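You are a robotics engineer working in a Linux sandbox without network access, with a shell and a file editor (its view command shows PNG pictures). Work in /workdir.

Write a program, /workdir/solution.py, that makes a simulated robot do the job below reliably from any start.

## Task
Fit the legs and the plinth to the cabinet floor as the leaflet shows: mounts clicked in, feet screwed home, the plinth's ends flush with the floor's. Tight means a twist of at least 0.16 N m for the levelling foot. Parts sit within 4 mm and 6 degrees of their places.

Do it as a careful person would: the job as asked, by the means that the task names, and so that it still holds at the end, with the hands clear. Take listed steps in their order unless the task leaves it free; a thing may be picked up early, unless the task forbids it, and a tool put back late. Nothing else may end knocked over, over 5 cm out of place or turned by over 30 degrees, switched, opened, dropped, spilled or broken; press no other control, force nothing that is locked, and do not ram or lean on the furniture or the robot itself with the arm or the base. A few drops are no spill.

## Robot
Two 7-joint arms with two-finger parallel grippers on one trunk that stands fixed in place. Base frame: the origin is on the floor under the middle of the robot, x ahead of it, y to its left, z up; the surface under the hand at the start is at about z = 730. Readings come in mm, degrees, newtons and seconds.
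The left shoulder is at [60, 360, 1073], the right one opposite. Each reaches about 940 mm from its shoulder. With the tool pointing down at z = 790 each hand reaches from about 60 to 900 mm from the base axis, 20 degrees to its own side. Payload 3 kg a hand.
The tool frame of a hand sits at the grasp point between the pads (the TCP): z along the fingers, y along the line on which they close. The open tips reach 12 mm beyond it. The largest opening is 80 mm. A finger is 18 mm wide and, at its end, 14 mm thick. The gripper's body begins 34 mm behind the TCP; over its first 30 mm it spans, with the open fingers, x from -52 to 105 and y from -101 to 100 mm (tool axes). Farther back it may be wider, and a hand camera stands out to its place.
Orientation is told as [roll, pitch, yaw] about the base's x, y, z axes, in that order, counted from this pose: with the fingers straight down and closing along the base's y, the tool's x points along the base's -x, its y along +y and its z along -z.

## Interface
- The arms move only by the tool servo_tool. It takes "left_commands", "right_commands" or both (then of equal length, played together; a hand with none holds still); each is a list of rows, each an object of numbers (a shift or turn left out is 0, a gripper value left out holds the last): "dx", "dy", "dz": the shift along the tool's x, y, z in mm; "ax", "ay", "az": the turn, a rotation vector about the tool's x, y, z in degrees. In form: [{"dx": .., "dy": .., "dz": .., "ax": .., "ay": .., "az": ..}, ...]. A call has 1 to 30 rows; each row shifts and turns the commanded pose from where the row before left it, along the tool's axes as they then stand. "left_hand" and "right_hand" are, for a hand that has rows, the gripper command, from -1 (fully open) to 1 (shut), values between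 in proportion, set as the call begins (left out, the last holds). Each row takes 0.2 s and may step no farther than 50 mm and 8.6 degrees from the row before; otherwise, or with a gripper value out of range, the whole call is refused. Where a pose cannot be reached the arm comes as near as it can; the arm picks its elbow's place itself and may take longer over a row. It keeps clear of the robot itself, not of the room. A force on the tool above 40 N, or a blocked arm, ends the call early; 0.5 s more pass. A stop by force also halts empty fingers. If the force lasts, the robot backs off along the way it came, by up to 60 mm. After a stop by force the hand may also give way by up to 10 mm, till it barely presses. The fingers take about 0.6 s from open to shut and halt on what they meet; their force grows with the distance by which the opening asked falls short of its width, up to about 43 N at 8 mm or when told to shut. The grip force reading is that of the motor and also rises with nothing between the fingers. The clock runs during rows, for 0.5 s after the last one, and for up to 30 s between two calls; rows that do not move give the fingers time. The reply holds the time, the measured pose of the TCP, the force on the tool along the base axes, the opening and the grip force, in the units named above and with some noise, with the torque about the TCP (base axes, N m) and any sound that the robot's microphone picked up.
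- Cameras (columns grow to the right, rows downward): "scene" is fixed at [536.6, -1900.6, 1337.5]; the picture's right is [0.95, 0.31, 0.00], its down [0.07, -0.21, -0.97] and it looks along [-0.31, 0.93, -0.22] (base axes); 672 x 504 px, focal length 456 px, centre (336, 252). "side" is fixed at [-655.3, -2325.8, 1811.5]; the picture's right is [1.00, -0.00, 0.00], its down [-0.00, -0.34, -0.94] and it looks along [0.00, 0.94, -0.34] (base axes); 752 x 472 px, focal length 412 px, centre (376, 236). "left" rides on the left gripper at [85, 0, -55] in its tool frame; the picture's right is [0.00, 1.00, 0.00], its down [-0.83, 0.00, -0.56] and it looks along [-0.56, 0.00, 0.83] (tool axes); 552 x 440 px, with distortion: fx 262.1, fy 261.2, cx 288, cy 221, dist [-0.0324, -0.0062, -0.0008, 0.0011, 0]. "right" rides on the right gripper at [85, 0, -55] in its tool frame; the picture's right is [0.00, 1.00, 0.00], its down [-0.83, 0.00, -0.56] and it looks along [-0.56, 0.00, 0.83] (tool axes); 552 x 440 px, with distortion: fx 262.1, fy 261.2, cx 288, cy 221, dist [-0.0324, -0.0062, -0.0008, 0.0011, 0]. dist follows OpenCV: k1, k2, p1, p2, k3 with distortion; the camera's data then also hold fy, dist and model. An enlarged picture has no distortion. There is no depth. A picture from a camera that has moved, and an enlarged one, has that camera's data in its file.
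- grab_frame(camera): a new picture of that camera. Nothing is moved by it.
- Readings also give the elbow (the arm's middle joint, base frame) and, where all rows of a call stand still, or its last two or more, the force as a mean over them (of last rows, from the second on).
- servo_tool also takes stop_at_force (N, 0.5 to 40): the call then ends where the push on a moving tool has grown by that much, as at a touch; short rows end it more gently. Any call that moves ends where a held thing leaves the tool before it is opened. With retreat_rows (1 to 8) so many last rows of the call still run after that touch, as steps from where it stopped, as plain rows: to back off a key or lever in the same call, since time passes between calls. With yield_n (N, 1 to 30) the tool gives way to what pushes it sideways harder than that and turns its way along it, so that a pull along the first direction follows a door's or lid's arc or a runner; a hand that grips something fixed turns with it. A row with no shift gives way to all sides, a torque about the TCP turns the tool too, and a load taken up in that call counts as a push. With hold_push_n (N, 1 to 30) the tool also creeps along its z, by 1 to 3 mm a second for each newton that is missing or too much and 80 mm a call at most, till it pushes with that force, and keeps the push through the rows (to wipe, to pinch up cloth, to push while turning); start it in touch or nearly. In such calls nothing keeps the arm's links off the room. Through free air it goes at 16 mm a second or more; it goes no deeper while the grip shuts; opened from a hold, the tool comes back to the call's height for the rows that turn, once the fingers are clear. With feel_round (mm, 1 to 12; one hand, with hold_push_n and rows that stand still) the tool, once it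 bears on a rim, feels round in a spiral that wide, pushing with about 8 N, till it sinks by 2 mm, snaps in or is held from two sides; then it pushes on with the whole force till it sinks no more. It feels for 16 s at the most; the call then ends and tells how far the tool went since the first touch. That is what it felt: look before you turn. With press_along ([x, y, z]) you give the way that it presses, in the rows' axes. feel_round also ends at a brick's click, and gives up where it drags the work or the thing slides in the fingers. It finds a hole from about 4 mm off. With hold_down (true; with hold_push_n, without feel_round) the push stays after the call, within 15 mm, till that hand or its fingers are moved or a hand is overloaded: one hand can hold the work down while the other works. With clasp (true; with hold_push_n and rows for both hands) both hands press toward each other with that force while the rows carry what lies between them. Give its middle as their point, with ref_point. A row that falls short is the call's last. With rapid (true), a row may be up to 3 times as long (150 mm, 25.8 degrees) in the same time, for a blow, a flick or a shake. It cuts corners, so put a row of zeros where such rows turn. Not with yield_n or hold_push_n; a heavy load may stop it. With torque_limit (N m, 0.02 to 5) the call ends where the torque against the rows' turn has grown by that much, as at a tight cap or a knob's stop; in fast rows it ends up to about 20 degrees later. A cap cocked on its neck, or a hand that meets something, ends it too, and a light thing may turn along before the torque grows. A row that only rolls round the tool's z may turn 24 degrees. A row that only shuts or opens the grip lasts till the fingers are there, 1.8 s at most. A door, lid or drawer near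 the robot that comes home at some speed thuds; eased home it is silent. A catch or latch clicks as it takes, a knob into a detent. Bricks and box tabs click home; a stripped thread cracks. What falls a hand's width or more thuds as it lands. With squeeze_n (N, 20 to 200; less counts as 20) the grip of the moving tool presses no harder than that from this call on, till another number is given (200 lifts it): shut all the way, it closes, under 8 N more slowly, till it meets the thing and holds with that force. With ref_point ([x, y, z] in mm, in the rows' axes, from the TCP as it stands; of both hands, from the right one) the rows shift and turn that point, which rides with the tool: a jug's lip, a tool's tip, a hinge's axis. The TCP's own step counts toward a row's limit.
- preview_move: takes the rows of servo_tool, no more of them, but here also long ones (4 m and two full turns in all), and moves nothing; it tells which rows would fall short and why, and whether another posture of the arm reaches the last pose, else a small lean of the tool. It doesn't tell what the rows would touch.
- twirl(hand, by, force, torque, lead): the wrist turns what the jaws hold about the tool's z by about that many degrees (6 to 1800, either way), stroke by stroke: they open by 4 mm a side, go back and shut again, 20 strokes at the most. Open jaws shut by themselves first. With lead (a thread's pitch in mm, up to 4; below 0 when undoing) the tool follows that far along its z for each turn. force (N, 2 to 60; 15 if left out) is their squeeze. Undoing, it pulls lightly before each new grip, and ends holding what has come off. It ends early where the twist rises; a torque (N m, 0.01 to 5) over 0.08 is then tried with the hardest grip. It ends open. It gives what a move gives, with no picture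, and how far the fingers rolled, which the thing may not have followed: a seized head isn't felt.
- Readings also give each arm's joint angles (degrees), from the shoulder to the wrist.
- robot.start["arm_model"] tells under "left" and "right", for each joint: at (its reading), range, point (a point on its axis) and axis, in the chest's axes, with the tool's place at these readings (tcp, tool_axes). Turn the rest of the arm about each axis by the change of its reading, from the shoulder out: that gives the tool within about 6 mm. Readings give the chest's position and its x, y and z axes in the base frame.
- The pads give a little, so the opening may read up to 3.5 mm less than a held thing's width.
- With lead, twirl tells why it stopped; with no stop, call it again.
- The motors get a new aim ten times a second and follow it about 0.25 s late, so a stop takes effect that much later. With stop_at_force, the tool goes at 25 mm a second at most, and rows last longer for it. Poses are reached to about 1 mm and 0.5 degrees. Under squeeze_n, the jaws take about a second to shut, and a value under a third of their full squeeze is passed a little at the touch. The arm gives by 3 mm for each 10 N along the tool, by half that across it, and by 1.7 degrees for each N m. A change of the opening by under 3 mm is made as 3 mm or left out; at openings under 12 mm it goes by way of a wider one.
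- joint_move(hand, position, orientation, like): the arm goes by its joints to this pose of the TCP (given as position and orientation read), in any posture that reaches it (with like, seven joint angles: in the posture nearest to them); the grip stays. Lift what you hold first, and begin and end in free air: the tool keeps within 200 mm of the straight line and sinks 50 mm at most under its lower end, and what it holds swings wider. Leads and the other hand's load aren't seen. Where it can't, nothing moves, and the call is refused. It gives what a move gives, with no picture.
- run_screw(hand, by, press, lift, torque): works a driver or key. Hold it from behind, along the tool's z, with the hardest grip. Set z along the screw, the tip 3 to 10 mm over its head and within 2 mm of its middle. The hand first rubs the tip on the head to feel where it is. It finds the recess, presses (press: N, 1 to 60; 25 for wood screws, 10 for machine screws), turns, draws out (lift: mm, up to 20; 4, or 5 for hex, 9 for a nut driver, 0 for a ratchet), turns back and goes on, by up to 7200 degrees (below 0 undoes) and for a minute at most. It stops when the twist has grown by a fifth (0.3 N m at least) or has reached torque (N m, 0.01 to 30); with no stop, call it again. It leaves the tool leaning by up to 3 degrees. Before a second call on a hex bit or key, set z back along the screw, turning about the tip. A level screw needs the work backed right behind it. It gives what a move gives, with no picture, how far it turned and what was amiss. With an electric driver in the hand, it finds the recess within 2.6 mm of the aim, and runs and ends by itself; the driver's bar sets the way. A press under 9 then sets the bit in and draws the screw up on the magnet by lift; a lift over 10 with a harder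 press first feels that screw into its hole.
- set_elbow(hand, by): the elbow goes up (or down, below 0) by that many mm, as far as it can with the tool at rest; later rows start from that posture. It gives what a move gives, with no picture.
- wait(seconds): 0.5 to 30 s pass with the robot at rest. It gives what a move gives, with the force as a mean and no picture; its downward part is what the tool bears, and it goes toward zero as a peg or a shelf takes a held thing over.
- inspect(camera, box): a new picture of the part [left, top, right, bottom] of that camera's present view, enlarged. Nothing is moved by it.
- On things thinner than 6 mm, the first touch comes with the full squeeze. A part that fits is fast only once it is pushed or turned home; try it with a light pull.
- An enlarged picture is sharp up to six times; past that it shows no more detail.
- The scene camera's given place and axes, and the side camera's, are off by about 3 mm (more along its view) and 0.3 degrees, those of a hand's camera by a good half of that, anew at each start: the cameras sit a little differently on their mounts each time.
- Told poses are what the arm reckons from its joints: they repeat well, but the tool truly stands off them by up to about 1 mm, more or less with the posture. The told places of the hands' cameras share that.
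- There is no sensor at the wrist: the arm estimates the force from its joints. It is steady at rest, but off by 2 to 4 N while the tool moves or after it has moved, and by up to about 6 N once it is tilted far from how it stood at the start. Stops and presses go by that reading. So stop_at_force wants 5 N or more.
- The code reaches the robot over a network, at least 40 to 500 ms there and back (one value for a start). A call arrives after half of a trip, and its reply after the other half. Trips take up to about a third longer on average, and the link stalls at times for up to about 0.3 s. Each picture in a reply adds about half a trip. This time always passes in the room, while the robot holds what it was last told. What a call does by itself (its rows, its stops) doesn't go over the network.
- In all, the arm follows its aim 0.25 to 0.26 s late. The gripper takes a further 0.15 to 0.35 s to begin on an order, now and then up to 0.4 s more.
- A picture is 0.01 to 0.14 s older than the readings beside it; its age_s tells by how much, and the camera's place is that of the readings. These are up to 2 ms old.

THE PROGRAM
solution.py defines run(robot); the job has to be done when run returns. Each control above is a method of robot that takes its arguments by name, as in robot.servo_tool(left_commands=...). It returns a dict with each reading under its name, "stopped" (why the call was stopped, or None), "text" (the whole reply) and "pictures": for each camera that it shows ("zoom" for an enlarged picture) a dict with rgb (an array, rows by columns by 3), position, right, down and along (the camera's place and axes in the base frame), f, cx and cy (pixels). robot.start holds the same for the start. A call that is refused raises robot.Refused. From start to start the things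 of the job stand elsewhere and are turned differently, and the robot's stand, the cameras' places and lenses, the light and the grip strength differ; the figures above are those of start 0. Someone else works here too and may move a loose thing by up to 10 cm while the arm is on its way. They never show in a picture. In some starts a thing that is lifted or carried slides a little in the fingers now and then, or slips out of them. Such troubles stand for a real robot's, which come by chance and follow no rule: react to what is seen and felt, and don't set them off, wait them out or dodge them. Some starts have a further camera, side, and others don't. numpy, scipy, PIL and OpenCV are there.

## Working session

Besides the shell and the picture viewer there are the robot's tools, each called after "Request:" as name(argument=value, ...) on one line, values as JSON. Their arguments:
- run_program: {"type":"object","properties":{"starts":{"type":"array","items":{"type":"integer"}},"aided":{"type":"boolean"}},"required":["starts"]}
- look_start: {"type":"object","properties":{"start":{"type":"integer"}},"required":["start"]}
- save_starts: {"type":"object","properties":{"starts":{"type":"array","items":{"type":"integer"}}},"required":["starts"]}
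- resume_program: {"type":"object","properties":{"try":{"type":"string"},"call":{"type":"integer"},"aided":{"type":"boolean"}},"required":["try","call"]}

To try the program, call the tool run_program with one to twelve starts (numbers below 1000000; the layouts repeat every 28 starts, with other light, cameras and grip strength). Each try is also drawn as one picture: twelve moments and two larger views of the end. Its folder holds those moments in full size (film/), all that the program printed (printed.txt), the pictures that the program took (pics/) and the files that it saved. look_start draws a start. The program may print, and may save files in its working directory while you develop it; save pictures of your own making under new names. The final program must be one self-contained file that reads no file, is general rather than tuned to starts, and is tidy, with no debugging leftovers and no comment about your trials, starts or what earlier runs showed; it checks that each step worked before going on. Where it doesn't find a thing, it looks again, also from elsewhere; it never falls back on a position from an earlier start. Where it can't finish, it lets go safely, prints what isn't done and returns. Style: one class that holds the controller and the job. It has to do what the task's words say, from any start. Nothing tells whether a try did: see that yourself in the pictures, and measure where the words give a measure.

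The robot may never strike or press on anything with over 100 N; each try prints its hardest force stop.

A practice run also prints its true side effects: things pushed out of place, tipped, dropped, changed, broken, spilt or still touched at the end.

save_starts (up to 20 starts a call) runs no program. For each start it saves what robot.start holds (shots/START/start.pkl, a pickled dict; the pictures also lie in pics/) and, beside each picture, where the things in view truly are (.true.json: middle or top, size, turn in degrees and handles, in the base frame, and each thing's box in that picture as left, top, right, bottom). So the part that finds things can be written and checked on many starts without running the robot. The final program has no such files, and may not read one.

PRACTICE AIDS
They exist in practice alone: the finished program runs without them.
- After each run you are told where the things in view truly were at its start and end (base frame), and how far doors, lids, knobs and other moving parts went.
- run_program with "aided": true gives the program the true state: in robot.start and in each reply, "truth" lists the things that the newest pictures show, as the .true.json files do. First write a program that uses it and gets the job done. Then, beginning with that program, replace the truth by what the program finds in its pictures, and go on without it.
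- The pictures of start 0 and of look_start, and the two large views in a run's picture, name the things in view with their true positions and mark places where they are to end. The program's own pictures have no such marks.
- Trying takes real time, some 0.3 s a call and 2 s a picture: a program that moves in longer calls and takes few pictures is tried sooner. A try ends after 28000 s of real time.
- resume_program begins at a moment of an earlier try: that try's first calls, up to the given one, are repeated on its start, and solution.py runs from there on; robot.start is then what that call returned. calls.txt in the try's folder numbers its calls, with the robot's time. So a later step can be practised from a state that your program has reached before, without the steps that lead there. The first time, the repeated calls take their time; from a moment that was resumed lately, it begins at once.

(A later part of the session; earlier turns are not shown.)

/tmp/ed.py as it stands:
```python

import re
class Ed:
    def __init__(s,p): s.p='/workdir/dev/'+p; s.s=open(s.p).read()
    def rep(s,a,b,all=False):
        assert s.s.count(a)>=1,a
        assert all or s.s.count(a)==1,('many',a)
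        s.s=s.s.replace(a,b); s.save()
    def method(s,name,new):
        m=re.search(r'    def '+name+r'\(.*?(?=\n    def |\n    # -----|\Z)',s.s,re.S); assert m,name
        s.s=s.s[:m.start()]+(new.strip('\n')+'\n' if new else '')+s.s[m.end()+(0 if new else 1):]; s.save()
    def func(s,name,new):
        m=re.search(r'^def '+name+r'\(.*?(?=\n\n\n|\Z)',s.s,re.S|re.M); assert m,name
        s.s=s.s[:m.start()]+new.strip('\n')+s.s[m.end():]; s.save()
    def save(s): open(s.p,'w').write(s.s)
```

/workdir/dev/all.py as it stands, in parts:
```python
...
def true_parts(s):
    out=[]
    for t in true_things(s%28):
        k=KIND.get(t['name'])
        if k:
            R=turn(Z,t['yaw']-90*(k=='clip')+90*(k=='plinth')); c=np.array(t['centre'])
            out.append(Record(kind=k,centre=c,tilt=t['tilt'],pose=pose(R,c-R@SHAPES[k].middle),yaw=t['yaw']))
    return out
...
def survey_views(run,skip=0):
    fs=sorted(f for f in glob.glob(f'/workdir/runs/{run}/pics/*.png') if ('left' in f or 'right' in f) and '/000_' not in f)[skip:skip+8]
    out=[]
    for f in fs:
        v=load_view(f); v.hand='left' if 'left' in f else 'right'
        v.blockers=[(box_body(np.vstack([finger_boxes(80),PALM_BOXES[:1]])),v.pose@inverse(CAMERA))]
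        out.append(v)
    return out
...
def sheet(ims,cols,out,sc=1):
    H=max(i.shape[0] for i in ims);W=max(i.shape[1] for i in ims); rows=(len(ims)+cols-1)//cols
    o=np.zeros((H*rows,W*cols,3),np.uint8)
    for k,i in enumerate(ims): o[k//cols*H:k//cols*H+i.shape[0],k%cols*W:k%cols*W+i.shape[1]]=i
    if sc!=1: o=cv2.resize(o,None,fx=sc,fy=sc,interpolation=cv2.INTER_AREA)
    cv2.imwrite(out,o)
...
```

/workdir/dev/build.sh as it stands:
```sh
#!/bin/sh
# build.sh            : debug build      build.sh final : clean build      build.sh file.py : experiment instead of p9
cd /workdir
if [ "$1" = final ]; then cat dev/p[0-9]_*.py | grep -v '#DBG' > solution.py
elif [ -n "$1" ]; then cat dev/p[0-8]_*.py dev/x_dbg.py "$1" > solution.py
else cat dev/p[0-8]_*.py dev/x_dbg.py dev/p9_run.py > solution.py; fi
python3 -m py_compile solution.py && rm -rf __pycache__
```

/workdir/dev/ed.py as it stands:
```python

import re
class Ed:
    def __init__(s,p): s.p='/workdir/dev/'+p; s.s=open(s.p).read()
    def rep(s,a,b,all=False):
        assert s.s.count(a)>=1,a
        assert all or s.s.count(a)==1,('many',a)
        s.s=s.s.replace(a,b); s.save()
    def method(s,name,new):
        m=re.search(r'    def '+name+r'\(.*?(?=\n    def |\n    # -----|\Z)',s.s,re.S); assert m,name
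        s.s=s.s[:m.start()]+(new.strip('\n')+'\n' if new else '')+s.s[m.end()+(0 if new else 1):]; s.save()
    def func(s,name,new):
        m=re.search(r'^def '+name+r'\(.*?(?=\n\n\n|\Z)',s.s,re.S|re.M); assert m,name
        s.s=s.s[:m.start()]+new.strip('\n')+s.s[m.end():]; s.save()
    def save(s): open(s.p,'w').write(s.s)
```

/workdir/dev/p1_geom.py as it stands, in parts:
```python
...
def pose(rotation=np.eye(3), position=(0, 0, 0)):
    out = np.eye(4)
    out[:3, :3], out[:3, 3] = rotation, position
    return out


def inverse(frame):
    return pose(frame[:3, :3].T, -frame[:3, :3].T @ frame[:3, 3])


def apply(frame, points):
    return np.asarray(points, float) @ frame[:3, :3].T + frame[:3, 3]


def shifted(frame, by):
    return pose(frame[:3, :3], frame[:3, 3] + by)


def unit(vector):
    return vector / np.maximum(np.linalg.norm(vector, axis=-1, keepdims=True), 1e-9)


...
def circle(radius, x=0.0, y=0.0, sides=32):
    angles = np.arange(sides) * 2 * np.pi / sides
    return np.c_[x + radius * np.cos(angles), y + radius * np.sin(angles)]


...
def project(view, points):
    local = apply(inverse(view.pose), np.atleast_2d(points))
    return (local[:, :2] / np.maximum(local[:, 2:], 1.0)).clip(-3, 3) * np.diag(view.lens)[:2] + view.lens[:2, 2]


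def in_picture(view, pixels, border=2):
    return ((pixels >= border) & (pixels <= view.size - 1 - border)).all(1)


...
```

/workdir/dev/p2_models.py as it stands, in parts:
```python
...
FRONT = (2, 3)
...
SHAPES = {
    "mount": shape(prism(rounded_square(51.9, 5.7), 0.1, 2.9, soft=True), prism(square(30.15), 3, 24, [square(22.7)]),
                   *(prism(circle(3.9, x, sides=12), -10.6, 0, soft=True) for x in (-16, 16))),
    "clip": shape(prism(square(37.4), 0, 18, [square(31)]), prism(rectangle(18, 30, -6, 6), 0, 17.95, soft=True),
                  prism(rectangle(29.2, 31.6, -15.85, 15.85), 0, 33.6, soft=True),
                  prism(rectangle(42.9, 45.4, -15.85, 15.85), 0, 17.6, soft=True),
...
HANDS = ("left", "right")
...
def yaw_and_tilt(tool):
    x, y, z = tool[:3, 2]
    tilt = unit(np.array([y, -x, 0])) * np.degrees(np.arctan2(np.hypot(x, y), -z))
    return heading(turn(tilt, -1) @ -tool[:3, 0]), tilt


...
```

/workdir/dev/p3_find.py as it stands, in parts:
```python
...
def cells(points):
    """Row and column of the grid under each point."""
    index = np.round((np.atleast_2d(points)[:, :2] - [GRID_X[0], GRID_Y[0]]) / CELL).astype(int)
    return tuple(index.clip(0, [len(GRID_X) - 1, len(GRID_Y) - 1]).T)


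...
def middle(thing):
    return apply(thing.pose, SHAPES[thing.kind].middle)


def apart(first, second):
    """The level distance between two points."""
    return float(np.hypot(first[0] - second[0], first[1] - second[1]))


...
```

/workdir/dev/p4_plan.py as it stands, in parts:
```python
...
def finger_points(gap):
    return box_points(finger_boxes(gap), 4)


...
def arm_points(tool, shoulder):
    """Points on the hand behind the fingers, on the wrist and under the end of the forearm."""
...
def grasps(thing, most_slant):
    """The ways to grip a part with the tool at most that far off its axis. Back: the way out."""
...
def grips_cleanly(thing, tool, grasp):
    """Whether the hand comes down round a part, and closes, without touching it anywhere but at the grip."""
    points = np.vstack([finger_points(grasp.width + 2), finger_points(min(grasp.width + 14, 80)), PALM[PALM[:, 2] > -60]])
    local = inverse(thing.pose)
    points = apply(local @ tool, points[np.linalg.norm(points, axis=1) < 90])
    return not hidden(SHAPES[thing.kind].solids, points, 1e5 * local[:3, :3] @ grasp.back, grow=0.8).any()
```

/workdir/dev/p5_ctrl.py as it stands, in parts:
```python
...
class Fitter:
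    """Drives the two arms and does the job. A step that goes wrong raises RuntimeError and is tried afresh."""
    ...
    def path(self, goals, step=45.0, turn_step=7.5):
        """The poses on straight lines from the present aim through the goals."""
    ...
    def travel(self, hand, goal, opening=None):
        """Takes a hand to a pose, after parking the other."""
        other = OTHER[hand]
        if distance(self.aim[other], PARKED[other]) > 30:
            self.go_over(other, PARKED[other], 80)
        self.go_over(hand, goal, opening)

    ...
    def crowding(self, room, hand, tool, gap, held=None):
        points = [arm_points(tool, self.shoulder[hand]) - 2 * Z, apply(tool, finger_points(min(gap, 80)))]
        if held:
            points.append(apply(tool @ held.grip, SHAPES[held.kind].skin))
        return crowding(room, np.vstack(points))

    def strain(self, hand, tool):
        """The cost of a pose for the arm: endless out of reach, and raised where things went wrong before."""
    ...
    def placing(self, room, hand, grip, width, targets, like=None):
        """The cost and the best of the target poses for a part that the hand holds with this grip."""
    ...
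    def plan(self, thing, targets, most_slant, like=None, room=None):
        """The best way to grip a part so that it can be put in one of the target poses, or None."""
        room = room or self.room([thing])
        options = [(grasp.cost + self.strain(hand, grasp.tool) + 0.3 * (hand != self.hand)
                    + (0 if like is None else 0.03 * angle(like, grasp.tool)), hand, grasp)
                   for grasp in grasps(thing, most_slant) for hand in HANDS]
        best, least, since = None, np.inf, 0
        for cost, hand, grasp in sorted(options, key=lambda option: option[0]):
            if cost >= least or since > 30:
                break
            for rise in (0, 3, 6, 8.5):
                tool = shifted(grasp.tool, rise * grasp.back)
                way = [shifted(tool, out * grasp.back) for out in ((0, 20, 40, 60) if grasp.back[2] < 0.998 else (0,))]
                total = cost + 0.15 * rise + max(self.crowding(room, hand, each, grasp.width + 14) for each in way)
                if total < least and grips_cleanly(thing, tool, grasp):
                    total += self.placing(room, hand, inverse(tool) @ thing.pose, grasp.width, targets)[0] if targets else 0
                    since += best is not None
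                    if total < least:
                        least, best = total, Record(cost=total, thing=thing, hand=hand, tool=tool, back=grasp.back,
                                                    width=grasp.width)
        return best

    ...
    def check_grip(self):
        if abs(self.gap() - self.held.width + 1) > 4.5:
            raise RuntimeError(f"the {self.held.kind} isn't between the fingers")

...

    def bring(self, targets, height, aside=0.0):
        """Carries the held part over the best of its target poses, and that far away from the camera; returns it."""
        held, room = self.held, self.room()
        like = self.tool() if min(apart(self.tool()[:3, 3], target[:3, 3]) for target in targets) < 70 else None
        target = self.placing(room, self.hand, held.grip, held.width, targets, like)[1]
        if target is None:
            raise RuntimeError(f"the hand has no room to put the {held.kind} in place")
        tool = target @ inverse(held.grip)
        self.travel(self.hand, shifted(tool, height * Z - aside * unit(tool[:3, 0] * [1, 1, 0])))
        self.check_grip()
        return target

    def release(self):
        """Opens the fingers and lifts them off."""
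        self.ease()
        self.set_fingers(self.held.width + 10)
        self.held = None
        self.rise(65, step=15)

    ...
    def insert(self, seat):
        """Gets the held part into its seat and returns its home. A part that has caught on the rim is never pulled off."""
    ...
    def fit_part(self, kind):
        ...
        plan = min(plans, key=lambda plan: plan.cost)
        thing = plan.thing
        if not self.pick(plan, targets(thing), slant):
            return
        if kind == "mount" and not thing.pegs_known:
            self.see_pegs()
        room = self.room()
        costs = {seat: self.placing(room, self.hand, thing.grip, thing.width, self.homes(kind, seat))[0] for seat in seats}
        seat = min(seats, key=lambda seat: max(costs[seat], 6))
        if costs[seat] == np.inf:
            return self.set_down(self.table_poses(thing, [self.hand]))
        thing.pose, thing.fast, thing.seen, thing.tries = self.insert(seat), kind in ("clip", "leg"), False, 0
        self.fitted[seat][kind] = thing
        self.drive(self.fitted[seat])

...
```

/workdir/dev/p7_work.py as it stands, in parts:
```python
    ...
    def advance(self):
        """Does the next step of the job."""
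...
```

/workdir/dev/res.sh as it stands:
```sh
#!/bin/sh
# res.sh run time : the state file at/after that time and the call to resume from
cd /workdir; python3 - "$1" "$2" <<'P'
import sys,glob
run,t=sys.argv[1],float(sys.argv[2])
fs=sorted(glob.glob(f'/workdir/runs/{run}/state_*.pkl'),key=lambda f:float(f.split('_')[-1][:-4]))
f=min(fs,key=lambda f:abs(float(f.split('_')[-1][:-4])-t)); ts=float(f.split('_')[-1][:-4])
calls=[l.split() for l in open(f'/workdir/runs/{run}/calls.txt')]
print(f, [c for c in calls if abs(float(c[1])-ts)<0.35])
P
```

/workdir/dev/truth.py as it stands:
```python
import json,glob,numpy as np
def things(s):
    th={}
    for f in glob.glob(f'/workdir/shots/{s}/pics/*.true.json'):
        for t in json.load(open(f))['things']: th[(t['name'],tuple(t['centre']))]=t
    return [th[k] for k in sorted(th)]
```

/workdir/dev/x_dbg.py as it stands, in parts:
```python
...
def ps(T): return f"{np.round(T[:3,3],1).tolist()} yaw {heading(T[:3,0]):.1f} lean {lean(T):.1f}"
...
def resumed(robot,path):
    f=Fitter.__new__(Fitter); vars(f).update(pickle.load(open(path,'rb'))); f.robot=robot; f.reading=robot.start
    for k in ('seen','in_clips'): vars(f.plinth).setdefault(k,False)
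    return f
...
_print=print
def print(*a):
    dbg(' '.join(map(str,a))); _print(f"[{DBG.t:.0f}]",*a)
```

```bash
cd /workdir && awk '$1>135 && $1<156' runs/018_start25/moves.txt | cut -c1-170; awk '$1>236 && $1<252' runs/018_start25/moves.txt | cut -c1-170; awk '$2>146 && $2<150' runs/018_start25/calls.txt | cut -c1-250; ls runs/018_start25 | head; dev/res.sh 018_start25 120
```

```text
  136.6   servo_tool left [705.4, 58.4, 795.5] F[-0.1, 0.5, -1.3] gap 44.1   [-0.2, -0.1, -83.4] []
  139.0   servo_tool left [705.2, 58.4, 765.1] F[0.0, 0.3, -0.2] gap 44.1   [-0.2, -0.1, -83.5] ['stop_at_force']
  141.6   servo_tool left [705.2, 58.3, 765.6] F[0.5, 0.8, -0.9] gap 30.0   [0.3, 0.0, -83.1] ['left_hand']
  143.5   servo_tool left [705.2, 58.4, 805.2] F[-1.1, 1.9, -1.3] gap 30.0   [0.2, 0.0, -83.1] []
  148.5   servo_tool left [394.3, -193.0, 992.1] F[0.7, 1.6, -1.7] gap 30.0   [0.2, -20.2, -100.1] []
  152.5   servo_tool left [394.0, -193.6, 991.8] F[0.7, 1.5, -1.7] gap 30.0   [0.2, -20.1, -100.1] []
  153.6   servo_tool left [394.0, -193.6, 991.7] F[0.8, 1.4, -1.7] gap 30.0   [0.2, -20.1, -100.1] []
  236.8   servo_tool left [288.8, -98.8, 823.5] F[-0.6, 0.4, 0.4] gap 44.1   [-0.2, -0.1, -99.9] ['left_hand']
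  238.6   servo_tool left [289.4, -98.5, 788.2] F[0.8, 2.5, -0.9] gap 44.1   [-0.2, -0.1, -99.9] []
  241.0   servo_tool left [289.6, -98.6, 757.9] F[-1.6, 0.7, -0.1] gap 44.1   [-0.2, -0.1, -99.9] ['stop_at_force']
  243.6   servo_tool left [289.8, -98.5, 758.1] F[-1.0, 0.9, -0.6] gap 30.0   [0.2, 0.1, -99.9] ['left_hand']
  245.6   servo_tool left [289.2, -98.3, 798.2] F[0.8, 1.9, -1.1] gap 30.0   [0.2, 0.1, -99.9] []
  248.9   servo_tool left [394.4, -194.1, 992.1] F[-0.6, 3.8, -0.1] gap 30.0   [0.1, -20.1, -100.1] []
65 148.5 s servo_tool
66 149.0 s inspect
67 149.8 s preview_move
calls.txt
f001.jpg
f001.pkl
f002.jpg
f002.pkl
f003.jpg
f003.pkl
f004.jpg
f004.pkl
f005.jpg
/workdir/runs/018_start25/state_0120.4.pkl [['51', '120.4', 's', 'servo_tool']]
```

```bash
cd /workdir && cat > /tmp/t2.py <<'P'
exec(open('/workdir/dev/all.py').read())
import os; os.chdir('/tmp')
exec(open('/workdir/dev/x_dbg.py').read())
f=Fitter.__new__(Fitter); vars(f).update(pickle.load(open(sorted(glob.glob('/workdir/runs/018_start1/state_03*.pkl'))[-1],'rb')))
m=[t for t in f.loose if t.kind=='mount'][0]
print(ps(m.pose), m.pose[:3,2].round(2), [ (t.kind,ps(t.pose)) for t in f.fixtures])
for t in true_parts(1):
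    if t.kind=='mount': print(t.centre,t.tilt,t.yaw)
room=f.room([m])
n=0
for g in grasps(m,180):
    r=[]
    for hand in HANDS:
        r.append(round(f.strain(hand,g.tool),1))
    cr=[max(f.crowding(room,'left',shifted(g.tool,(rise+out)*g.back),g.width+14) for out in (0,20,40,60)) for rise in (0,3,6,8.5)]
    cl=[grips_cleanly(m,shifted(g.tool,rise*g.back),g) for rise in (0,3,6,8.5)]
    y,t=yaw_and_tilt(g.tool)
    if min(r)<np.inf and any(cl): print(g.width,round(y),round(np.linalg.norm(t)),r,cr,cl)
P
python3 /tmp/t2.py | head -70
```

```text
[0] [688.5, 101.1, 742.0] yaw -72.8 lean 27.2 [-0.44 -0.12  0.89] [('leaflet', '[887.1, 231.8, 735.2] yaw -1.1 lean 59.7'), ('mount board', '[781.4, 185.7, 730.0] yaw -0.4 lean 0.0'), ('leg board', '[714.1, -373.9, 730.0] yaw -0.1 lean 0.0')]
[0] [662. 358. 747.] 0 -150.0
[0] [684.  98. 748.] 28 110.0
[0] [739. 228. 754.] 0 -91.0
[0] [821. 138. 754.] 0 -91.0
[0] 30 -163 40 [np.float64(2.4), inf] [inf, inf, inf, inf] [False, True, True, True]
[0] 30 -163 33 [np.float64(1.3), inf] [inf, inf, inf, inf] [False, False, True, True]
[0] 30 -163 25 [0.7, inf] [inf, inf, inf, inf] [False, False, True, True]
[0] 30 -163 18 [0.6, inf] [inf, inf, inf, inf] [False, False, True, True]
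[0] 30 -163 10 [0.4, inf] [inf, inf, inf, inf] [False, False, True, True]
[0] 30 -163 3 [0.3, np.float64(1.5)] [inf, inf, inf, inf] [False, False, True, True]
[0] 30 -163 5 [0.3, np.float64(0.6)] [inf, inf, inf, inf] [False, False, True, True]
[0] 30 -163 12 [0.5, 0.7] [inf, inf, inf, inf] [False, False, True, True]
[0] 30 -163 20 [0.6, 0.8] [inf, inf, inf, inf] [False, True, True, True]
[0] 30 -163 27 [0.8, 1.0] [inf, inf, inf, inf] [False, True, True, True]
[0] 30 -162 35 [0.9, 1.1] [inf, inf, inf, inf] [False, True, True, True]
[0] 30 -162 42 [1.1, 1.3] [inf, inf, inf, inf] [False, False, True, True]
[0] 30 -162 50 [1.2, 1.4] [inf, inf, inf, inf] [False, False, True, True]
[0] 30 -162 57 [1.3, 1.6] [inf, inf, inf, inf] [False, False, True, True]
[0] 30 18 57 [1.3, 1.1] [inf, inf, inf, inf] [False, False, True, True]
[0] 30 18 50 [1.1, 1.0] [inf, inf, inf, inf] [False, False, True, True]
[0] 30 18 42 [1.0, 0.8] [inf, inf, inf, inf] [False, False, True, True]
[0] 30 18 35 [0.8, 0.7] [inf, inf, inf, inf] [False, True, True, True]
[0] 30 17 27 [0.7, 0.5] [inf, inf, inf, inf] [False, True, True, True]
[0] 30 17 20 [0.5, 0.4] [inf, inf, inf, inf] [False, True, True, True]
[0] 30 17 12 [0.4, 0.2] [inf, inf, inf, inf] [False, False, True, True]
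[0] 30 17 5 [0.2, np.float64(0.2)] [inf, inf, inf, inf] [False, False, True, True]
[0] 30 17 3 [0.2, np.float64(1.0)] [inf, inf, inf, inf] [False, False, True, True]
[0] 30 17 10 [0.3, inf] [inf, inf, inf, inf] [False, False, True, True]
[0] 30 17 18 [0.5, inf] [inf, inf, inf, inf] [False, False, True, True]
[0] 30 17 25 [0.6, inf] [inf, inf, inf, inf] [False, False, True, True]
[0] 30 17 33 [np.float64(1.2), inf] [inf, inf, inf, inf] [False, False, True, True]
[0] 30 17 40 [np.float64(2.3), inf] [inf, inf, inf, inf] [False, True, True, True]
[0] 30 -89 65 [1.3, inf] [inf, inf, inf, inf] [False, True, True, True]
[0] 30 -86 58 [1.2, inf] [inf, inf, inf, inf] [False, False, True, True]
[0] 30 -84 52 [1.0, inf] [inf, inf, inf, inf] [False, False, True, True]
[0] 30 -82 46 [0.9, inf] [inf, inf, inf, inf] [False, False, True, True]
[0] 30 -80 41 [0.8, inf] [inf, inf, inf, inf] [False, False, True, True]
[0] 30 -78 36 [0.7, inf] [inf, inf, inf, inf] [False, False, True, True]
[0] 30 -76 31 [0.6, inf] [inf, inf, inf, inf] [False, False, True, True]
[0] 30 -74 28 [0.6, inf] [inf, inf, inf, inf] [False, True, True, True]
[0] 30 -73 27 [0.5, inf] [inf, inf, inf, inf] [False, True, True, True]
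[0] 30 -71 28 [0.6, inf] [inf, inf, inf, inf] [False, True, True, True]
[0] 30 -69 30 [0.6, inf] [inf, inf, inf, inf] [False, False, True, True]
[0] 30 -67 34 [0.7, 1.4] [inf, inf, inf, inf] [False, False, True, True]
[0] 30 -65 39 [0.8, 1.5] [inf, inf, inf, inf] [False, False, True, True]
[0] 30 -63 44 [0.9, 1.6] [inf, inf, inf, inf] [False, False, True, True]
[0] 30 -61 50 [1.0, 1.7] [inf, inf, inf, inf] [False, False, True, True]
[0] 30 -59 56 [np.float64(1.7), 1.8] [inf, inf, inf, inf] [False, False, True, True]
[0] 30 -57 62 [inf, 1.9] [inf, inf, inf, inf] [False, True, True, True]
[0] 30 123 62 [inf, 1.2] [inf, inf, inf, inf] [False, True, True, True]
[0] 30 121 56 [inf, 1.1] [inf, inf, inf, inf] [False, False, True, True]
[0] 30 119 50 [inf, 1.0] [inf, inf, inf, inf] [False, False, True, True]
[0] 30 117 44 [inf, 0.9] [inf, inf, inf, inf] [False, False, True, True]
[0] 30 115 39 [inf, 0.8] [inf, inf, inf, inf] [False, False, True, True]
[0] 30 113 34 [inf, 0.7] [inf, inf, inf, inf] [False, False, True, True]
[0] 30 111 30 [inf, 0.6] [inf, inf, inf, inf] [False, False, True, True]
[0] 30 109 28 [inf, 0.6] [inf, inf, inf, inf] [False, True, True, True]
[0] 30 107 27 [inf, 0.5] [inf, inf, inf, inf] [False, True, True, True]
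[0] 30 106 28 [inf, 0.6] [inf, inf, inf, inf] [False, True, True, True]
[0] 30 104 31 [inf, 0.6] [inf, inf, inf, inf] [False, False, True, True]
[0] 30 102 36 [inf, 0.7] [inf, inf, inf, inf] [False, False, True, True]
[0] 30 100 41 [inf, 0.8] [inf, inf, inf, inf] [False, False, True, True]
[0] 30 98 46 [inf, np.float64(1.4)] [inf, inf, inf, inf] [False, False, True, True]
[0] 30 96 52 [inf, np.float64(2.3)] [inf, inf, inf, inf] [False, False, True, True]
[0] 52 -163 33 [np.float64(1.6), inf] [inf, inf, inf, inf] [True, True, True, True]
[0] 52 -163 25 [0.7, inf] [inf, inf, inf, inf] [True, True, True, True]
[0] 52 -163 18 [0.6, inf] [inf, inf, inf, inf] [True, True, True, True]
[0] 52 -163 10 [0.4, inf] [inf, inf, inf, inf] [True, True, True, True]
[0] 52 -163 3 [0.3, np.float64(1.8)] [inf, inf, inf, inf] [True, True, True, True]Exception ignored on flushing sys.stdout:
BrokenPipeError: [Errno 32] Broken pipe
```

```bash
cd /workdir && cat > /tmp/t3.py <<'P'
exec(open('/workdir/dev/all.py').read())
f=Fitter.__new__(Fitter); vars(f).update(pickle.load(open(sorted(glob.glob('/workdir/runs/018_start1/state_03*.pkl'))[-1],'rb')))
m=[t for t in f.loose if t.kind=='mount'][0]
vs=survey_views('018_start1')
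ims=[]
for v in vs:
    p=project(v,middle(m))[0]
    if not in_picture(v,p[None],30)[0]: continue
    im=cv2.resize(v.rgb[:,:,::-1],None,fx=5,fy=5,interpolation=cv2.INTER_CUBIC)
    for t in [m]+f.fixtures[1:]:
        for q in project(v,apply(t.pose,SHAPES[t.kind].points)): cv2.circle(im,tuple(np.int32(q*5+2)),1,(0,255,0),-1)
    x,y=np.int32(p*5); ims.append(im[max(y-250,0):y+250,max(x-250,0):x+250])
sheet(ims,3,'/tmp/m.png')
P
python3 /tmp/t3.py
```

```text
(no output)
```

View /tmp/m.png

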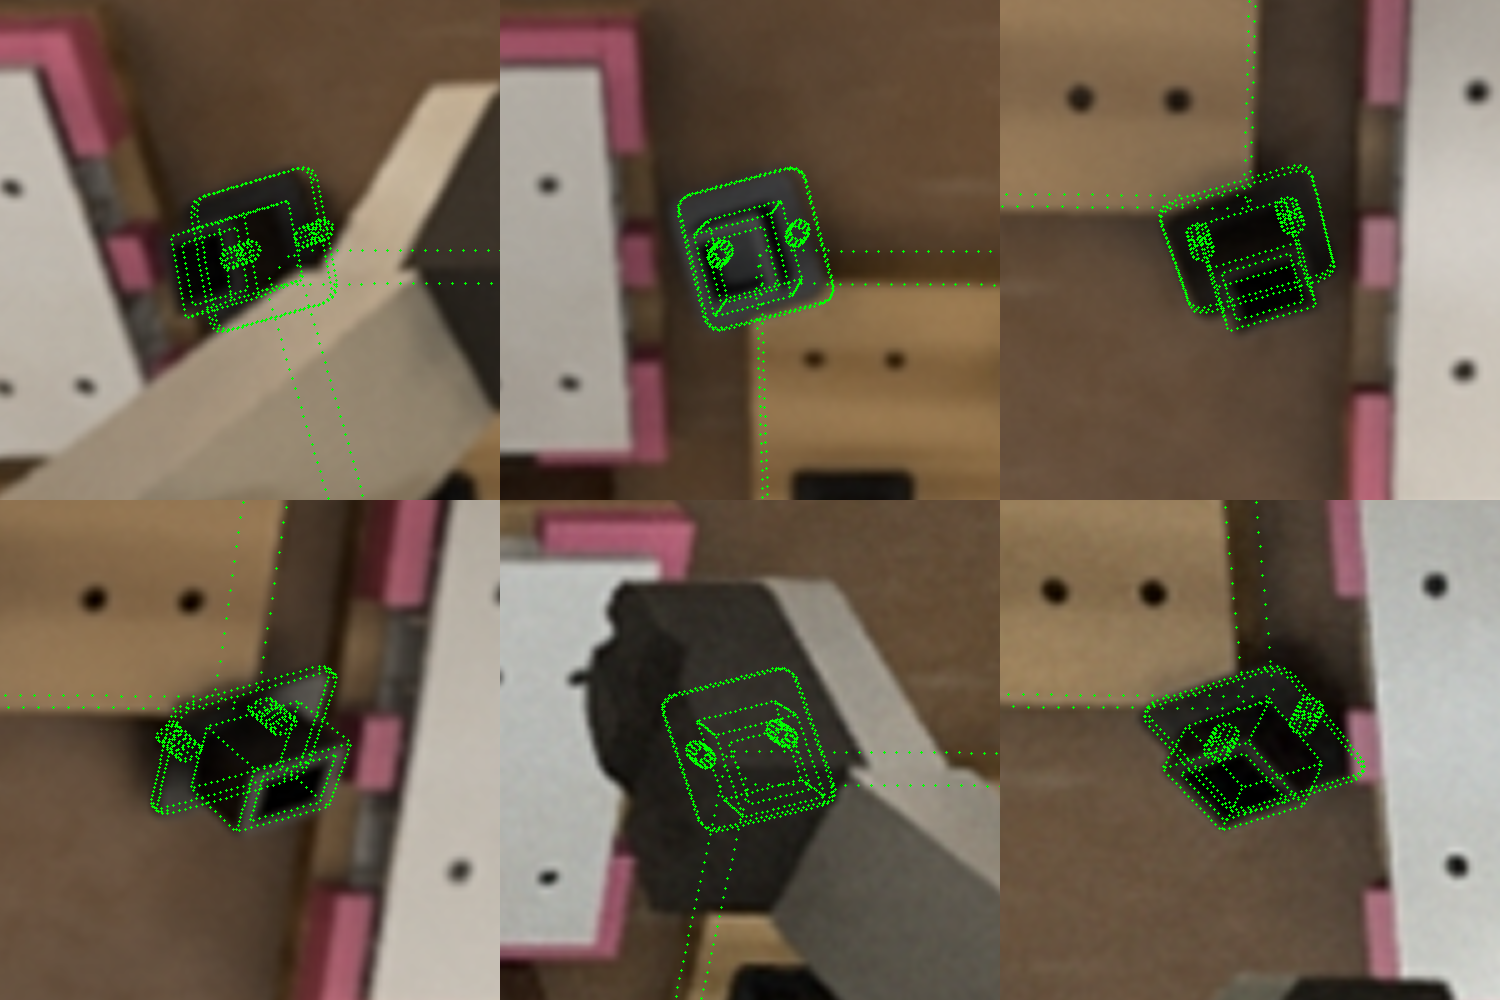

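```bash
cd /workdir && cat > /tmp/t2.py <<'P'
exec(open('/workdir/dev/all.py').read())
import os; os.chdir('/tmp')
exec(open('/workdir/dev/x_dbg.py').read())
f=Fitter.__new__(Fitter); vars(f).update(pickle.load(open(sorted(glob.glob('/workdir/runs/018_start1/state_03*.pkl'))[-1],'rb')))
m=[t for t in f.loose if t.kind=='mount'][0]
room=f.room([m])
for g in grasps(m,16):
    if g.width>40: continue
    y,t=yaw_and_tilt(g.tool)
    out=[]
    for rise in (3,6,8.5):
        tool=shifted(g.tool,rise*g.back)
        for play in (14,7):
            P=apply(tool,finger_points(g.width+play)); A=arm_points(tool,f.shoulder['left'])-2*Z
            out.append((round(float((P[:,2]-room[2][cells(P)]).min())),round(float((A[:,2]-room[2][cells(A)]).min()))))
    _print(round(y),round(np.linalg.norm(t)),out)
P
python3 /tmp/t2.py | head -24
```

```text
-163 12 [(-6, 30), (-6, 30), (-3, 33), (-3, 33), (-1, 35), (-1, 35)]
-163 20 [(-7, 26), (-7, 26), (-4, 29), (-4, 29), (-1, 32), (-1, 32)]
-163 27 [(-7, 21), (-7, 21), (-4, 24), (-4, 24), (-2, 26), (-2, 26)]
-162 35 [(-7, 11), (-7, 11), (-4, 14), (-4, 14), (-2, 17), (-2, 17)]
-162 42 [(-7, 2), (-7, 2), (-4, 5), (-4, 5), (-2, 8), (-2, 8)]
18 42 [(-7, -29), (-7, -29), (-4, -26), (-4, -26), (-2, -23), (-2, -23)]
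18 35 [(-7, -10), (-7, -10), (-4, -7), (-4, -7), (-2, -5), (-2, -5)]
17 27 [(-7, 3), (-7, 3), (-4, 6), (-4, 6), (-2, 9), (-2, 9)]
17 20 [(-7, 17), (-7, 17), (-4, 20), (-4, 20), (-1, 23), (-1, 23)]
17 12 [(-6, 29), (-6, 29), (-3, 32), (-3, 32), (-1, 35), (-1, 35)]
-76 31 [(-1, -7), (0, -7), (1, -4), (3, -4), (3, -2), (5, -2)]
-74 28 [(-1, -10), (1, -10), (2, -5), (4, -5), (4, -3), (6, -3)]
-73 27 [(0, -12), (2, -12), (3, -9), (4, -9), (5, -7), (7, -7)]
-71 28 [(0, -14), (1, -14), (2, -12), (4, -12), (4, -9), (6, -9)]
-69 30 [(-1, -19), (0, -19), (1, -14), (3, -14), (4, -12), (5, -12)]
111 30 [(-1, -19), (0, -19), (1, -14), (3, -14), (4, -12), (5, -12)]
109 28 [(0, -14), (1, -14), (2, -12), (4, -12), (4, -9), (6, -9)]
107 27 [(0, -12), (2, -12), (3, -9), (4, -9), (5, -7), (7, -7)]
106 28 [(-1, -10), (1, -10), (2, -5), (4, -5), (4, -3), (6, -3)]
104 31 [(-1, -7), (0, -7), (1, -4), (3, -4), (3, -2), (5, -2)]
```

```bash
cd /workdir && python3 - <<'P'
import sys
sys.path.insert(0,'/workdir/dev')
from ed import Ed
e=Ed('p5_ctrl.py')
e.rep("for rise in (0, 3, 6, 8.5):","for rise in (0, 3, 6, 8.5, 11.5):")
e.rep("total = cost + 0.15 * rise + max(","total = cost + 0.02 * rise ** 2 + max(")
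P
cat > dev/e13.py <<'P'


def run(robot):
    f = resumed(robot, '/workdir/runs/018_start25/state_0120.4.pkl')
    try:
        f.advance()
    except RuntimeError as e:
        print(e)
    finally:
        _print(open('log.txt').read()[-4000:])
P
dev/build.sh dev/e13.py
```

```text
(no output)
```

Request:
resume_program(try="018_start25", call=51, aided=true)

```text
start 25: the program ran to its end; ended at 150 s after 17 calls; force stops 0; side effects: lg mount4 is still touched; picture: runs/031_start25/film.png
truly, at the start (base frame, mm): cabinet leg middle [905.0, -324.0, 769.0], turned -49.0 degrees; cabinet leg middle [336.0, -301.0, 769.0], turned 24.0 degrees; cabinet leg middle [603.0, -571.0, 769.0], turned 165.0 degrees; cabinet leg middle [374.0, -166.0, 769.0], turned 176.0 degrees; plinth clip middle [594.0, 274.0, 747.0], turned 46.0 degrees; plinth clip middle [373.0, 118.0, 747.0], turned 108.0 degrees; plinth board middle [741.0, -159.0, 778.0], turned -87.0 degrees; leg mount middle [483.0, 63.0, 747.0], turned 176.0 degrees; levelling foot middle [612.0, -510.0, 746.0], turned 32.0 degrees; leg mount middle [721.0, 277.0, 747.0], turned 136.0 degrees; levelling foot middle [842.0, -397.0, 744.0], turned -112.0 degrees; leg mount middle [845.0, -125.0, 747.0], turned -166.0 degrees; levelling foot middle [399.0, -91.0, 744.0], turned 30.0 degrees; leg mount middle [704.0, 58.0, 754.0], turned 97.0 degrees; levelling foot middle [488.0, -591.0, 744.0], turned 31.0 degrees; mount board middle [661.0, 135.0, 739.0], turned -90.0 degrees
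truly, at the end (base frame, mm): cabinet leg middle [905.0, -324.0, 769.0], turned -49.0 degrees; cabinet leg middle [336.0, -301.0, 769.0], turned 24.0 degrees; cabinet leg middle [603.0, -571.0, 769.0], turned 165.0 degrees; cabinet leg middle [374.0, -166.0, 769.0], turned 176.0 degrees; plinth clip middle [594.0, 274.0, 747.0], turned 46.0 degrees; plinth clip middle [373.0, 118.0, 747.0], turned 108.0 degrees; plinth board middle [741.0, -159.0, 778.0], turned -87.0 degrees; leg mount middle [641.0, -262.0, 763.0], turned 90.0 degrees; levelling foot middle [612.0, -510.0, 746.0], turned 32.0 degrees; leg mount middle [721.0, 277.0, 747.0], turned 136.0 degrees; levelling foot middle [842.0, -397.0, 744.0], turned -112.0 degrees; leg mount middle [845.0, -125.0, 747.0], turned -166.0 degrees; levelling foot middle [399.0, -91.0, 744.0], turned 30.0 degrees; leg mount middle [392.0, -196.0, 981.0], turned 80.0 degrees; levelling foot middle [488.0, -591.0, 744.0], turned 31.0 degrees; cabinet floor middle [586.0, -150.0, 747.0], turned -90.0 degrees
[147] no free way for the hand
[    0s] pick mount [706.0, 58.0, 755.0] lean 0 left yaw -83 tilt 0 z 765.6 cost 1.0 real 80
[  130s]   f001 examine mount 0.89 d[-0.3, 0.1, -0.4] r[0.1, 0.2, -0.1]
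[  147s]   f002 pegs 0.02 0.83 mount 0.81 d[3.5, 3.7, -0.4] r[5.7, 29.9, 84.4]
[  147s]   route [548.4, -293.4, 819.1] yaw 90.0 lean 180.0 left hand would fall short: row 3, 4 (row 3: the arm is stretched; short by 11.0 mm and 1.0 degrees; no clear posture reaches the last pose from here; it does with the tool turned by [-21.0, -21.0, 0.0] degrees about the base axes)
[  147s]   route [548.4, -293.4, 819.1] yaw 90.0 lean 180.0 left hand would fall short: row 4, 5 (row 4: the arm is stretched; short by 21.0 mm and 0.0 degrees; no clear posture reaches the last pose from here; it does with the tool turned by [-21.0, -21.0, 0.0] degrees about the base axes)
[  147s]   route [548.4, -293.4, 819.1] yaw 90.0 lean 180.0 left hand would fall short: row 3, 4, 5 (row 3: the arm is stretched; short by 28.0 mm and 3.0 degrees; no clear posture reaches the last pose from here; it does with the tool turned by [-21.0, -21.0, 0.0] degrees about the base axes)
[  147s]   route [548.4, -293.4, 819.1] yaw 90.0 lean 180.0 left hand would fall short: row 4, 5, 6 (row 4: the arm is stretched; short by 58.0 mm and 0.0 degrees; no clear posture reaches the last pose from here; it does with the tool turned by [-21.0, -21.0, 0.0] degrees about the base axes)
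[  147s] no free way for the hand
```

```bash
cd /workdir && python3 - <<'P'
import sys
sys.path.insert(0,'/workdir/dev')
from ed import Ed
e=Ed('p5_ctrl.py')
e.method('bring','''
    def bring(self, targets, height, aside=0.0):
        """Carries the held part over the best of its target poses, which it returns.

        To clear the camera's view it stays aside by that much, or higher up where the arm doesn't reach so far.
        """
        held, room = self.held, self.room()
        like = self.tool() if min(apart(self.tool()[:3, 3], target[:3, 3]) for target in targets) < 70 else None
        target = self.placing(room, self.hand, held.grip, held.width, targets, like)[1]
        if target is None:
            raise RuntimeError(f"the hand has no room to put the {held.kind} in place")
        tool = target @ inverse(held.grip)
        stops = [shifted(tool, (height + 1.3 * (aside - away)) * Z - away * unit(tool[:3, 0] * [1, 1, 0]))
                 for away in (aside, aside / 2, 0)]
        self.travel(self.hand, next((stop for stop in stops if self.strain(self.hand, stop) < np.inf), stops[-1]))
        self.check_grip()
        return target
''')
e.rep("seat = min(seats, key=lambda seat: max(costs[seat], 6))","seat = min(seats, key=lambda seat: costs[seat] + (seat in FRONT))")
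P
dev/build.sh
```

```text
(no output)
```

Request:
run_program(starts=[0,1,2,3,5,9,12,14,15,19,21,25], aided=true)

```text
start 0: the program ran to its end; ended at 1258 s after 723 calls; force stops 0; side effects: none; picture: runs/032_start0/film.png
truly, at the start (base frame, mm): cabinet leg middle [787.0, -51.0, 769.0], turned -41.0 degrees; cabinet leg middle [831.0, 137.0, 769.0], turned 18.0 degrees; cabinet leg middle [634.0, -33.0, 769.0], turned 106.0 degrees; cabinet leg middle [891.0, -49.0, 769.0], turned -10.0 degrees; plinth clip middle [471.0, 469.0, 747.0], turned -102.0 degrees; plinth clip middle [392.0, 269.0, 747.0], turned 45.0 degrees; plinth board middle [727.0, 181.0, 778.0], turned -90.0 degrees; leg mount middle [576.0, 581.0, 747.0], turned -27.0 degrees; levelling foot middle [876.0, -164.0, 744.0], turned 160.0 degrees; leg mount middle [403.0, 183.0, 747.0], turned 175.0 degrees; levelling foot middle [357.0, -242.0, 744.0], turned 48.0 degrees; leg mount middle [399.0, 384.0, 747.0], turned -74.0 degrees; levelling foot middle [528.0, -266.0, 744.0], turned -128.0 degrees; leg mount middle [688.0, 608.0, 747.0], turned 121.0 degrees; levelling foot middle [419.0, -105.0, 744.0], turned 150.0 degrees; leg board middle [611.0, -125.0, 740.0], turned -90.0 degrees
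truly, at the end (base frame, mm): cabinet leg middle [325.0, -50.0, 769.0], turned 90.0 degrees; cabinet leg middle [831.0, 137.0, 769.0], turned 18.0 degrees; cabinet leg middle [396.0, 15.0, 769.0], turned -180.0 degrees; cabinet leg middle [891.0, -49.0, 769.0], turned -10.0 degrees; plinth clip middle [471.0, 469.0, 747.0], turned -102.0 degrees; plinth clip middle [395.0, 254.0, 747.0], turned 31.0 degrees; plinth board middle [727.0, 181.0, 778.0], turned -90.0 degrees; leg mount middle [546.0, 262.0, 763.0], turned -90.0 degrees; levelling foot middle [876.0, -164.0, 744.0], turned 160.0 degrees; leg mount middle [394.0, 122.0, 751.0], turned -150.0 degrees; levelling foot middle [357.0, -242.0, 744.0], turned 48.0 degrees; leg mount middle [641.0, 262.0, 763.0], turned 90.0 degrees; levelling foot middle [528.0, -266.0, 744.0], turned -128.0 degrees; leg mount middle [546.0, 38.0, 763.0], turned 90.0 degrees; levelling foot middle [419.0, -105.0, 744.0], turned 150.0 degrees; electric cross screwdriver middle [591.0, 814.0, 889.0], turned 0.0 degrees
[81] Setback: the hand met something: stopped in row 13 (right hand): the held thing left the tool; the commanded pose is now the measured one.
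[226] Setback: the mount found no way in.
[704] Setback: the mount isn't in the hand as it should be.
[754] Setback: no mount was seen.
[869] Setback: no part that is needed can be gripped.
[1258] Not done: mount, clip, clip, leg, leg, leg, leg, foot, foot, foot, foot, plinth

start 1: the program ran to its end; ended at 1801 s after 823 calls; force stops 0; side effects: none; picture: runs/032_start1/film.png
truly, at the start (base frame, mm): cabinet leg middle [775.0, -479.0, 769.0], turned 139.0 degrees; cabinet leg middle [438.0, -285.0, 769.0], turned 27.0 degrees; cabinet leg middle [542.0, -320.0, 769.0], turned 35.0 degrees; cabinet leg middle [921.0, -235.0, 769.0], turned -113.0 degrees; plinth clip middle [499.0, 206.0, 747.0], turned 68.0 degrees; plinth clip middle [486.0, 112.0, 747.0], turned 95.0 degrees; plinth board middle [817.0, -113.0, 778.0], turned -89.0 degrees; leg mount middle [739.0, 228.0, 754.0], turned -91.0 degrees; levelling foot middle [596.0, -505.0, 744.0], turned -37.0 degrees; leg mount middle [684.0, 98.0, 748.0], turned 110.0 degrees; levelling foot middle [517.0, -111.0, 744.0], turned 35.0 degrees; leg mount middle [662.0, 358.0, 747.0], turned -150.0 degrees; levelling foot middle [496.0, -212.0, 744.0], turned 91.0 degrees; leg mount middle [821.0, 138.0, 754.0], turned -91.0 degrees; levelling foot middle [485.0, -428.0, 744.0], turned -102.0 degrees; mount board middle [780.0, 183.0, 739.0], turned -91.0 degrees
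truly, at the end (base frame, mm): cabinet leg middle [647.0, 13.0, 799.0], turned -179.0 degrees; cabinet leg middle [741.0, 12.0, 798.0], turned 0.0 degrees; cabinet leg middle [646.0, -212.0, 798.0], turned 90.0 degrees; cabinet leg middle [741.0, -212.0, 798.0], turned -180.0 degrees; plinth clip middle [632.0, -212.0, 776.0], turned -89.0 degrees; plinth clip middle [632.0, 12.0, 777.0], turned -89.0 degrees; plinth board middle [817.0, -113.0, 778.0], turned -89.0 degrees; leg mount middle [646.0, 12.0, 764.0], turned -89.0 degrees; levelling foot middle [647.0, 13.0, 845.0], turned -64.0 degrees; leg mount middle [741.0, -212.0, 763.0], turned 90.0 degrees; levelling foot middle [646.0, -212.0, 838.0], turned 34.0 degrees; leg mount middle [741.0, 12.0, 763.0], turned -90.0 degrees; levelling foot middle [741.0, 12.0, 838.0], turned 95.0 degrees; leg mount middle [646.0, -212.0, 763.0], turned -90.0 degrees; levelling foot middle [741.0, -212.0, 838.0], turned -82.0 degrees; electric cross screwdriver middle [691.0, 564.0, 889.0], turned 0.0 degrees
truly, parts that move: way bar (green end pushed in: it drives in; red: o slides from -5 (shut) to 5 (open) mm: 5 at the start, 5 to 5 on the way, 5 at the end
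[188] Setback: a mount isn't where it was.
[389] Setback: a clip isn't where it was.
[456] Setback: a clip isn't where it was.
[670] Setback: a leg isn't where it was.
[728] Setback: a leg isn't where it was.
[1801] Not done: mount, mount, mount, foot, foot, plinth

start 2: the program ran to its end; ended at 1305 s after 676 calls; force stops 0; side effects: none; picture: runs/032_start2/film.png
truly, at the start (base frame, mm): cabinet leg middle [322.0, -127.0, 769.0], turned 15.0 degrees; cabinet leg middle [854.0, -138.0, 769.0], turned 37.0 degrees; cabinet leg middle [575.0, -411.0, 769.0], turned 171.0 degrees; cabinet leg middle [800.0, -171.0, 769.0], turned -97.0 degrees; plinth clip middle [606.0, 497.0, 747.0], turned 115.0 degrees; plinth clip middle [444.0, 407.0, 747.0], turned -171.0 degrees; plinth board middle [721.0, 63.0, 778.0], turned -93.0 degrees; leg mount middle [567.0, 270.0, 748.0], turned 88.0 degrees; levelling foot middle [395.0, -255.0, 744.0], turned -70.0 degrees; leg mount middle [365.0, 145.0, 747.0], turned 90.0 degrees; levelling foot middle [378.0, 62.0, 744.0], turned 60.0 degrees; leg mount middle [332.0, 295.0, 747.0], turned -132.0 degrees; levelling foot middle [841.0, 0.0, 744.0], turned 81.0 degrees; leg mount middle [703.0, 291.0, 754.0], turned -90.0 degrees; levelling foot middle [420.0, -40.0, 744.0], turned -171.0 degrees; leg board middle [611.0, -225.0, 740.0], turned -90.0 degrees
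truly, at the end (base frame, mm): cabinet leg middle [322.0, -127.0, 769.0], turned 15.0 degrees; cabinet leg middle [854.0, -138.0, 769.0], turned 37.0 degrees; cabinet leg middle [575.0, -411.0, 769.0], turned 171.0 degrees; cabinet leg middle [800.0, -171.0, 769.0], turned -97.0 degrees; plinth clip middle [532.0, -62.0, 776.0], turned -90.0 degrees; plinth clip middle [481.0, 323.0, 754.0], turned -140.0 degrees; plinth board middle [721.0, 63.0, 778.0], turned -93.0 degrees; leg mount middle [546.0, 162.0, 763.0], turned 90.0 degrees; levelling foot middle [395.0, -255.0, 744.0], turned -70.0 degrees; leg mount middle [641.0, 162.0, 763.0], turned 90.0 degrees; levelling foot middle [378.0, 62.0, 744.0], turned 60.0 degrees; leg mount middle [641.0, -62.0, 763.0], turned 90.0 degrees; levelling foot middle [841.0, 0.0, 744.0], turned 81.0 degrees; leg mount middle [546.0, -62.0, 763.0], turned -90.0 degrees; levelling foot middle [395.0, -51.0, 745.0], turned -142.0 degrees; electric cross screwdriver middle [591.0, 714.0, 889.0], turned 0.0 degrees
[79] Setback: a mount isn't where it was.
[430] Setback: the hand met something: stopped in row 10 (left hand): the held thing left the tool; the commanded pose is now the measured one.
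[475] Setback: no clip was seen.
[532] Setback: no part that is needed can be gripped.
[589] Setback: no clip was seen.
[646] Setback: no clip was seen.
[702] Setback: no part that is needed can be gripped.
[759] Setback: no clip was seen.
[814] Setback: no part that is needed can be gripped.
[1304] Not done: clip, leg, leg, leg, leg, foot, foot, foot, foot, plinth

start 3: the program ran to its end; ended at 1277 s after 714 calls; force stops 0; side effects: none; picture: runs/032_start3/film.png
truly, at the start (base frame, mm): cabinet leg middle [444.0, -265.0, 769.0], turned -155.0 degrees; cabinet leg middle [707.0, -507.0, 769.0], turned 142.0 degrees; cabinet leg middle [905.0, -192.0, 769.0], turned 94.0 degrees; cabinet leg middle [761.0, -365.0, 775.0], turned -90.0 degrees; plinth clip middle [476.0, 190.0, 747.0], turned -168.0 degrees; plinth clip middle [449.0, 10.0, 747.0], turned 177.0 degrees; plinth board middle [776.0, -63.0, 778.0], turned -91.0 degrees; leg mount middle [793.0, 210.0, 748.0], turned -90.0 degrees; levelling foot middle [445.0, -108.0, 744.0], turned 158.0 degrees; leg mount middle [587.0, 397.0, 747.0], turned 174.0 degrees; levelling foot middle [421.0, -413.0, 744.0], turned 110.0 degrees; leg mount middle [707.0, 414.0, 747.0], turned -10.0 degrees; levelling foot middle [575.0, -470.0, 744.0], turned -151.0 degrees; leg mount middle [896.0, -87.0, 747.0], turned 180.0 degrees; levelling foot middle [916.0, -271.0, 744.0], turned 100.0 degrees; leg board middle [661.0, -325.0, 740.0], turned -90.0 degrees
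truly, at the end (base frame, mm): cabinet leg middle [444.0, -265.0, 769.0], turned -155.0 degrees; cabinet leg middle [707.0, -507.0, 769.0], turned 142.0 degrees; cabinet leg middle [345.0, -66.0, 769.0], turned -150.0 degrees; cabinet leg middle [761.0, -365.0, 775.0], turned -90.0 degrees; plinth clip middle [476.0, 190.0, 747.0], turned -168.0 degrees; plinth clip middle [449.0, 10.0, 747.0], turned 177.0 degrees; plinth board middle [776.0, -63.0, 778.0], turned -91.0 degrees; leg mount middle [691.0, -162.0, 763.0], turned 90.0 degrees; levelling foot middle [445.0, -108.0, 744.0], turned 158.0 degrees; leg mount middle [596.0, 62.0, 763.0], turned 90.0 degrees; levelling foot middle [421.0, -413.0, 744.0], turned 110.0 degrees; leg mount middle [596.0, -162.0, 763.0], turned -90.0 degrees; levelling foot middle [575.0, -470.0, 744.0], turned -151.0 degrees; leg mount middle [896.0, -87.0, 747.0], turned 180.0 degrees; levelling foot middle [916.0, -271.0, 744.0], turned 100.0 degrees; electric cross screwdriver middle [641.0, 614.0, 889.0], turned 0.0 degrees
[270] Setback: no part that is needed can be gripped.
[314] Setback: no part that is needed can be gripped.
[366] Setback: no part that is needed can be gripped.
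[417] Setback: no part that is needed can be gripped.
[467] Setback: no part that is needed can be gripped.
[517] Setback: no part that is needed can be gripped.
[566] Setback: no part that is needed can be gripped.
[616] Setback: no part that is needed can be gripped.
[665] Setback: no part that is needed can be gripped.
[715] Setback: no part that is needed can be gripped.
[765] Setback: no part that is needed can be gripped.
[814] Setback: no part that is needed can be gripped.
[863] Setback: no part that is needed can be gripped.
[913] Setback: no part that is needed can be gripped.
[963] Setback: no part that is needed can be gripped.
[1013] Setback: no part that is needed can be gripped.
[1062] Setback: no part that is needed can be gripped.
[1113] Setback: no part that is needed can be gripped.
[1163] Setback: no part that is needed can be gripped.
[1212] Setback: no part that is needed can be gripped.
[1262] Setback: no part that is needed can be gripped.
[1277] Not done: mount, clip, clip, leg, leg, leg, leg, foot, foot, foot, foot, plinth

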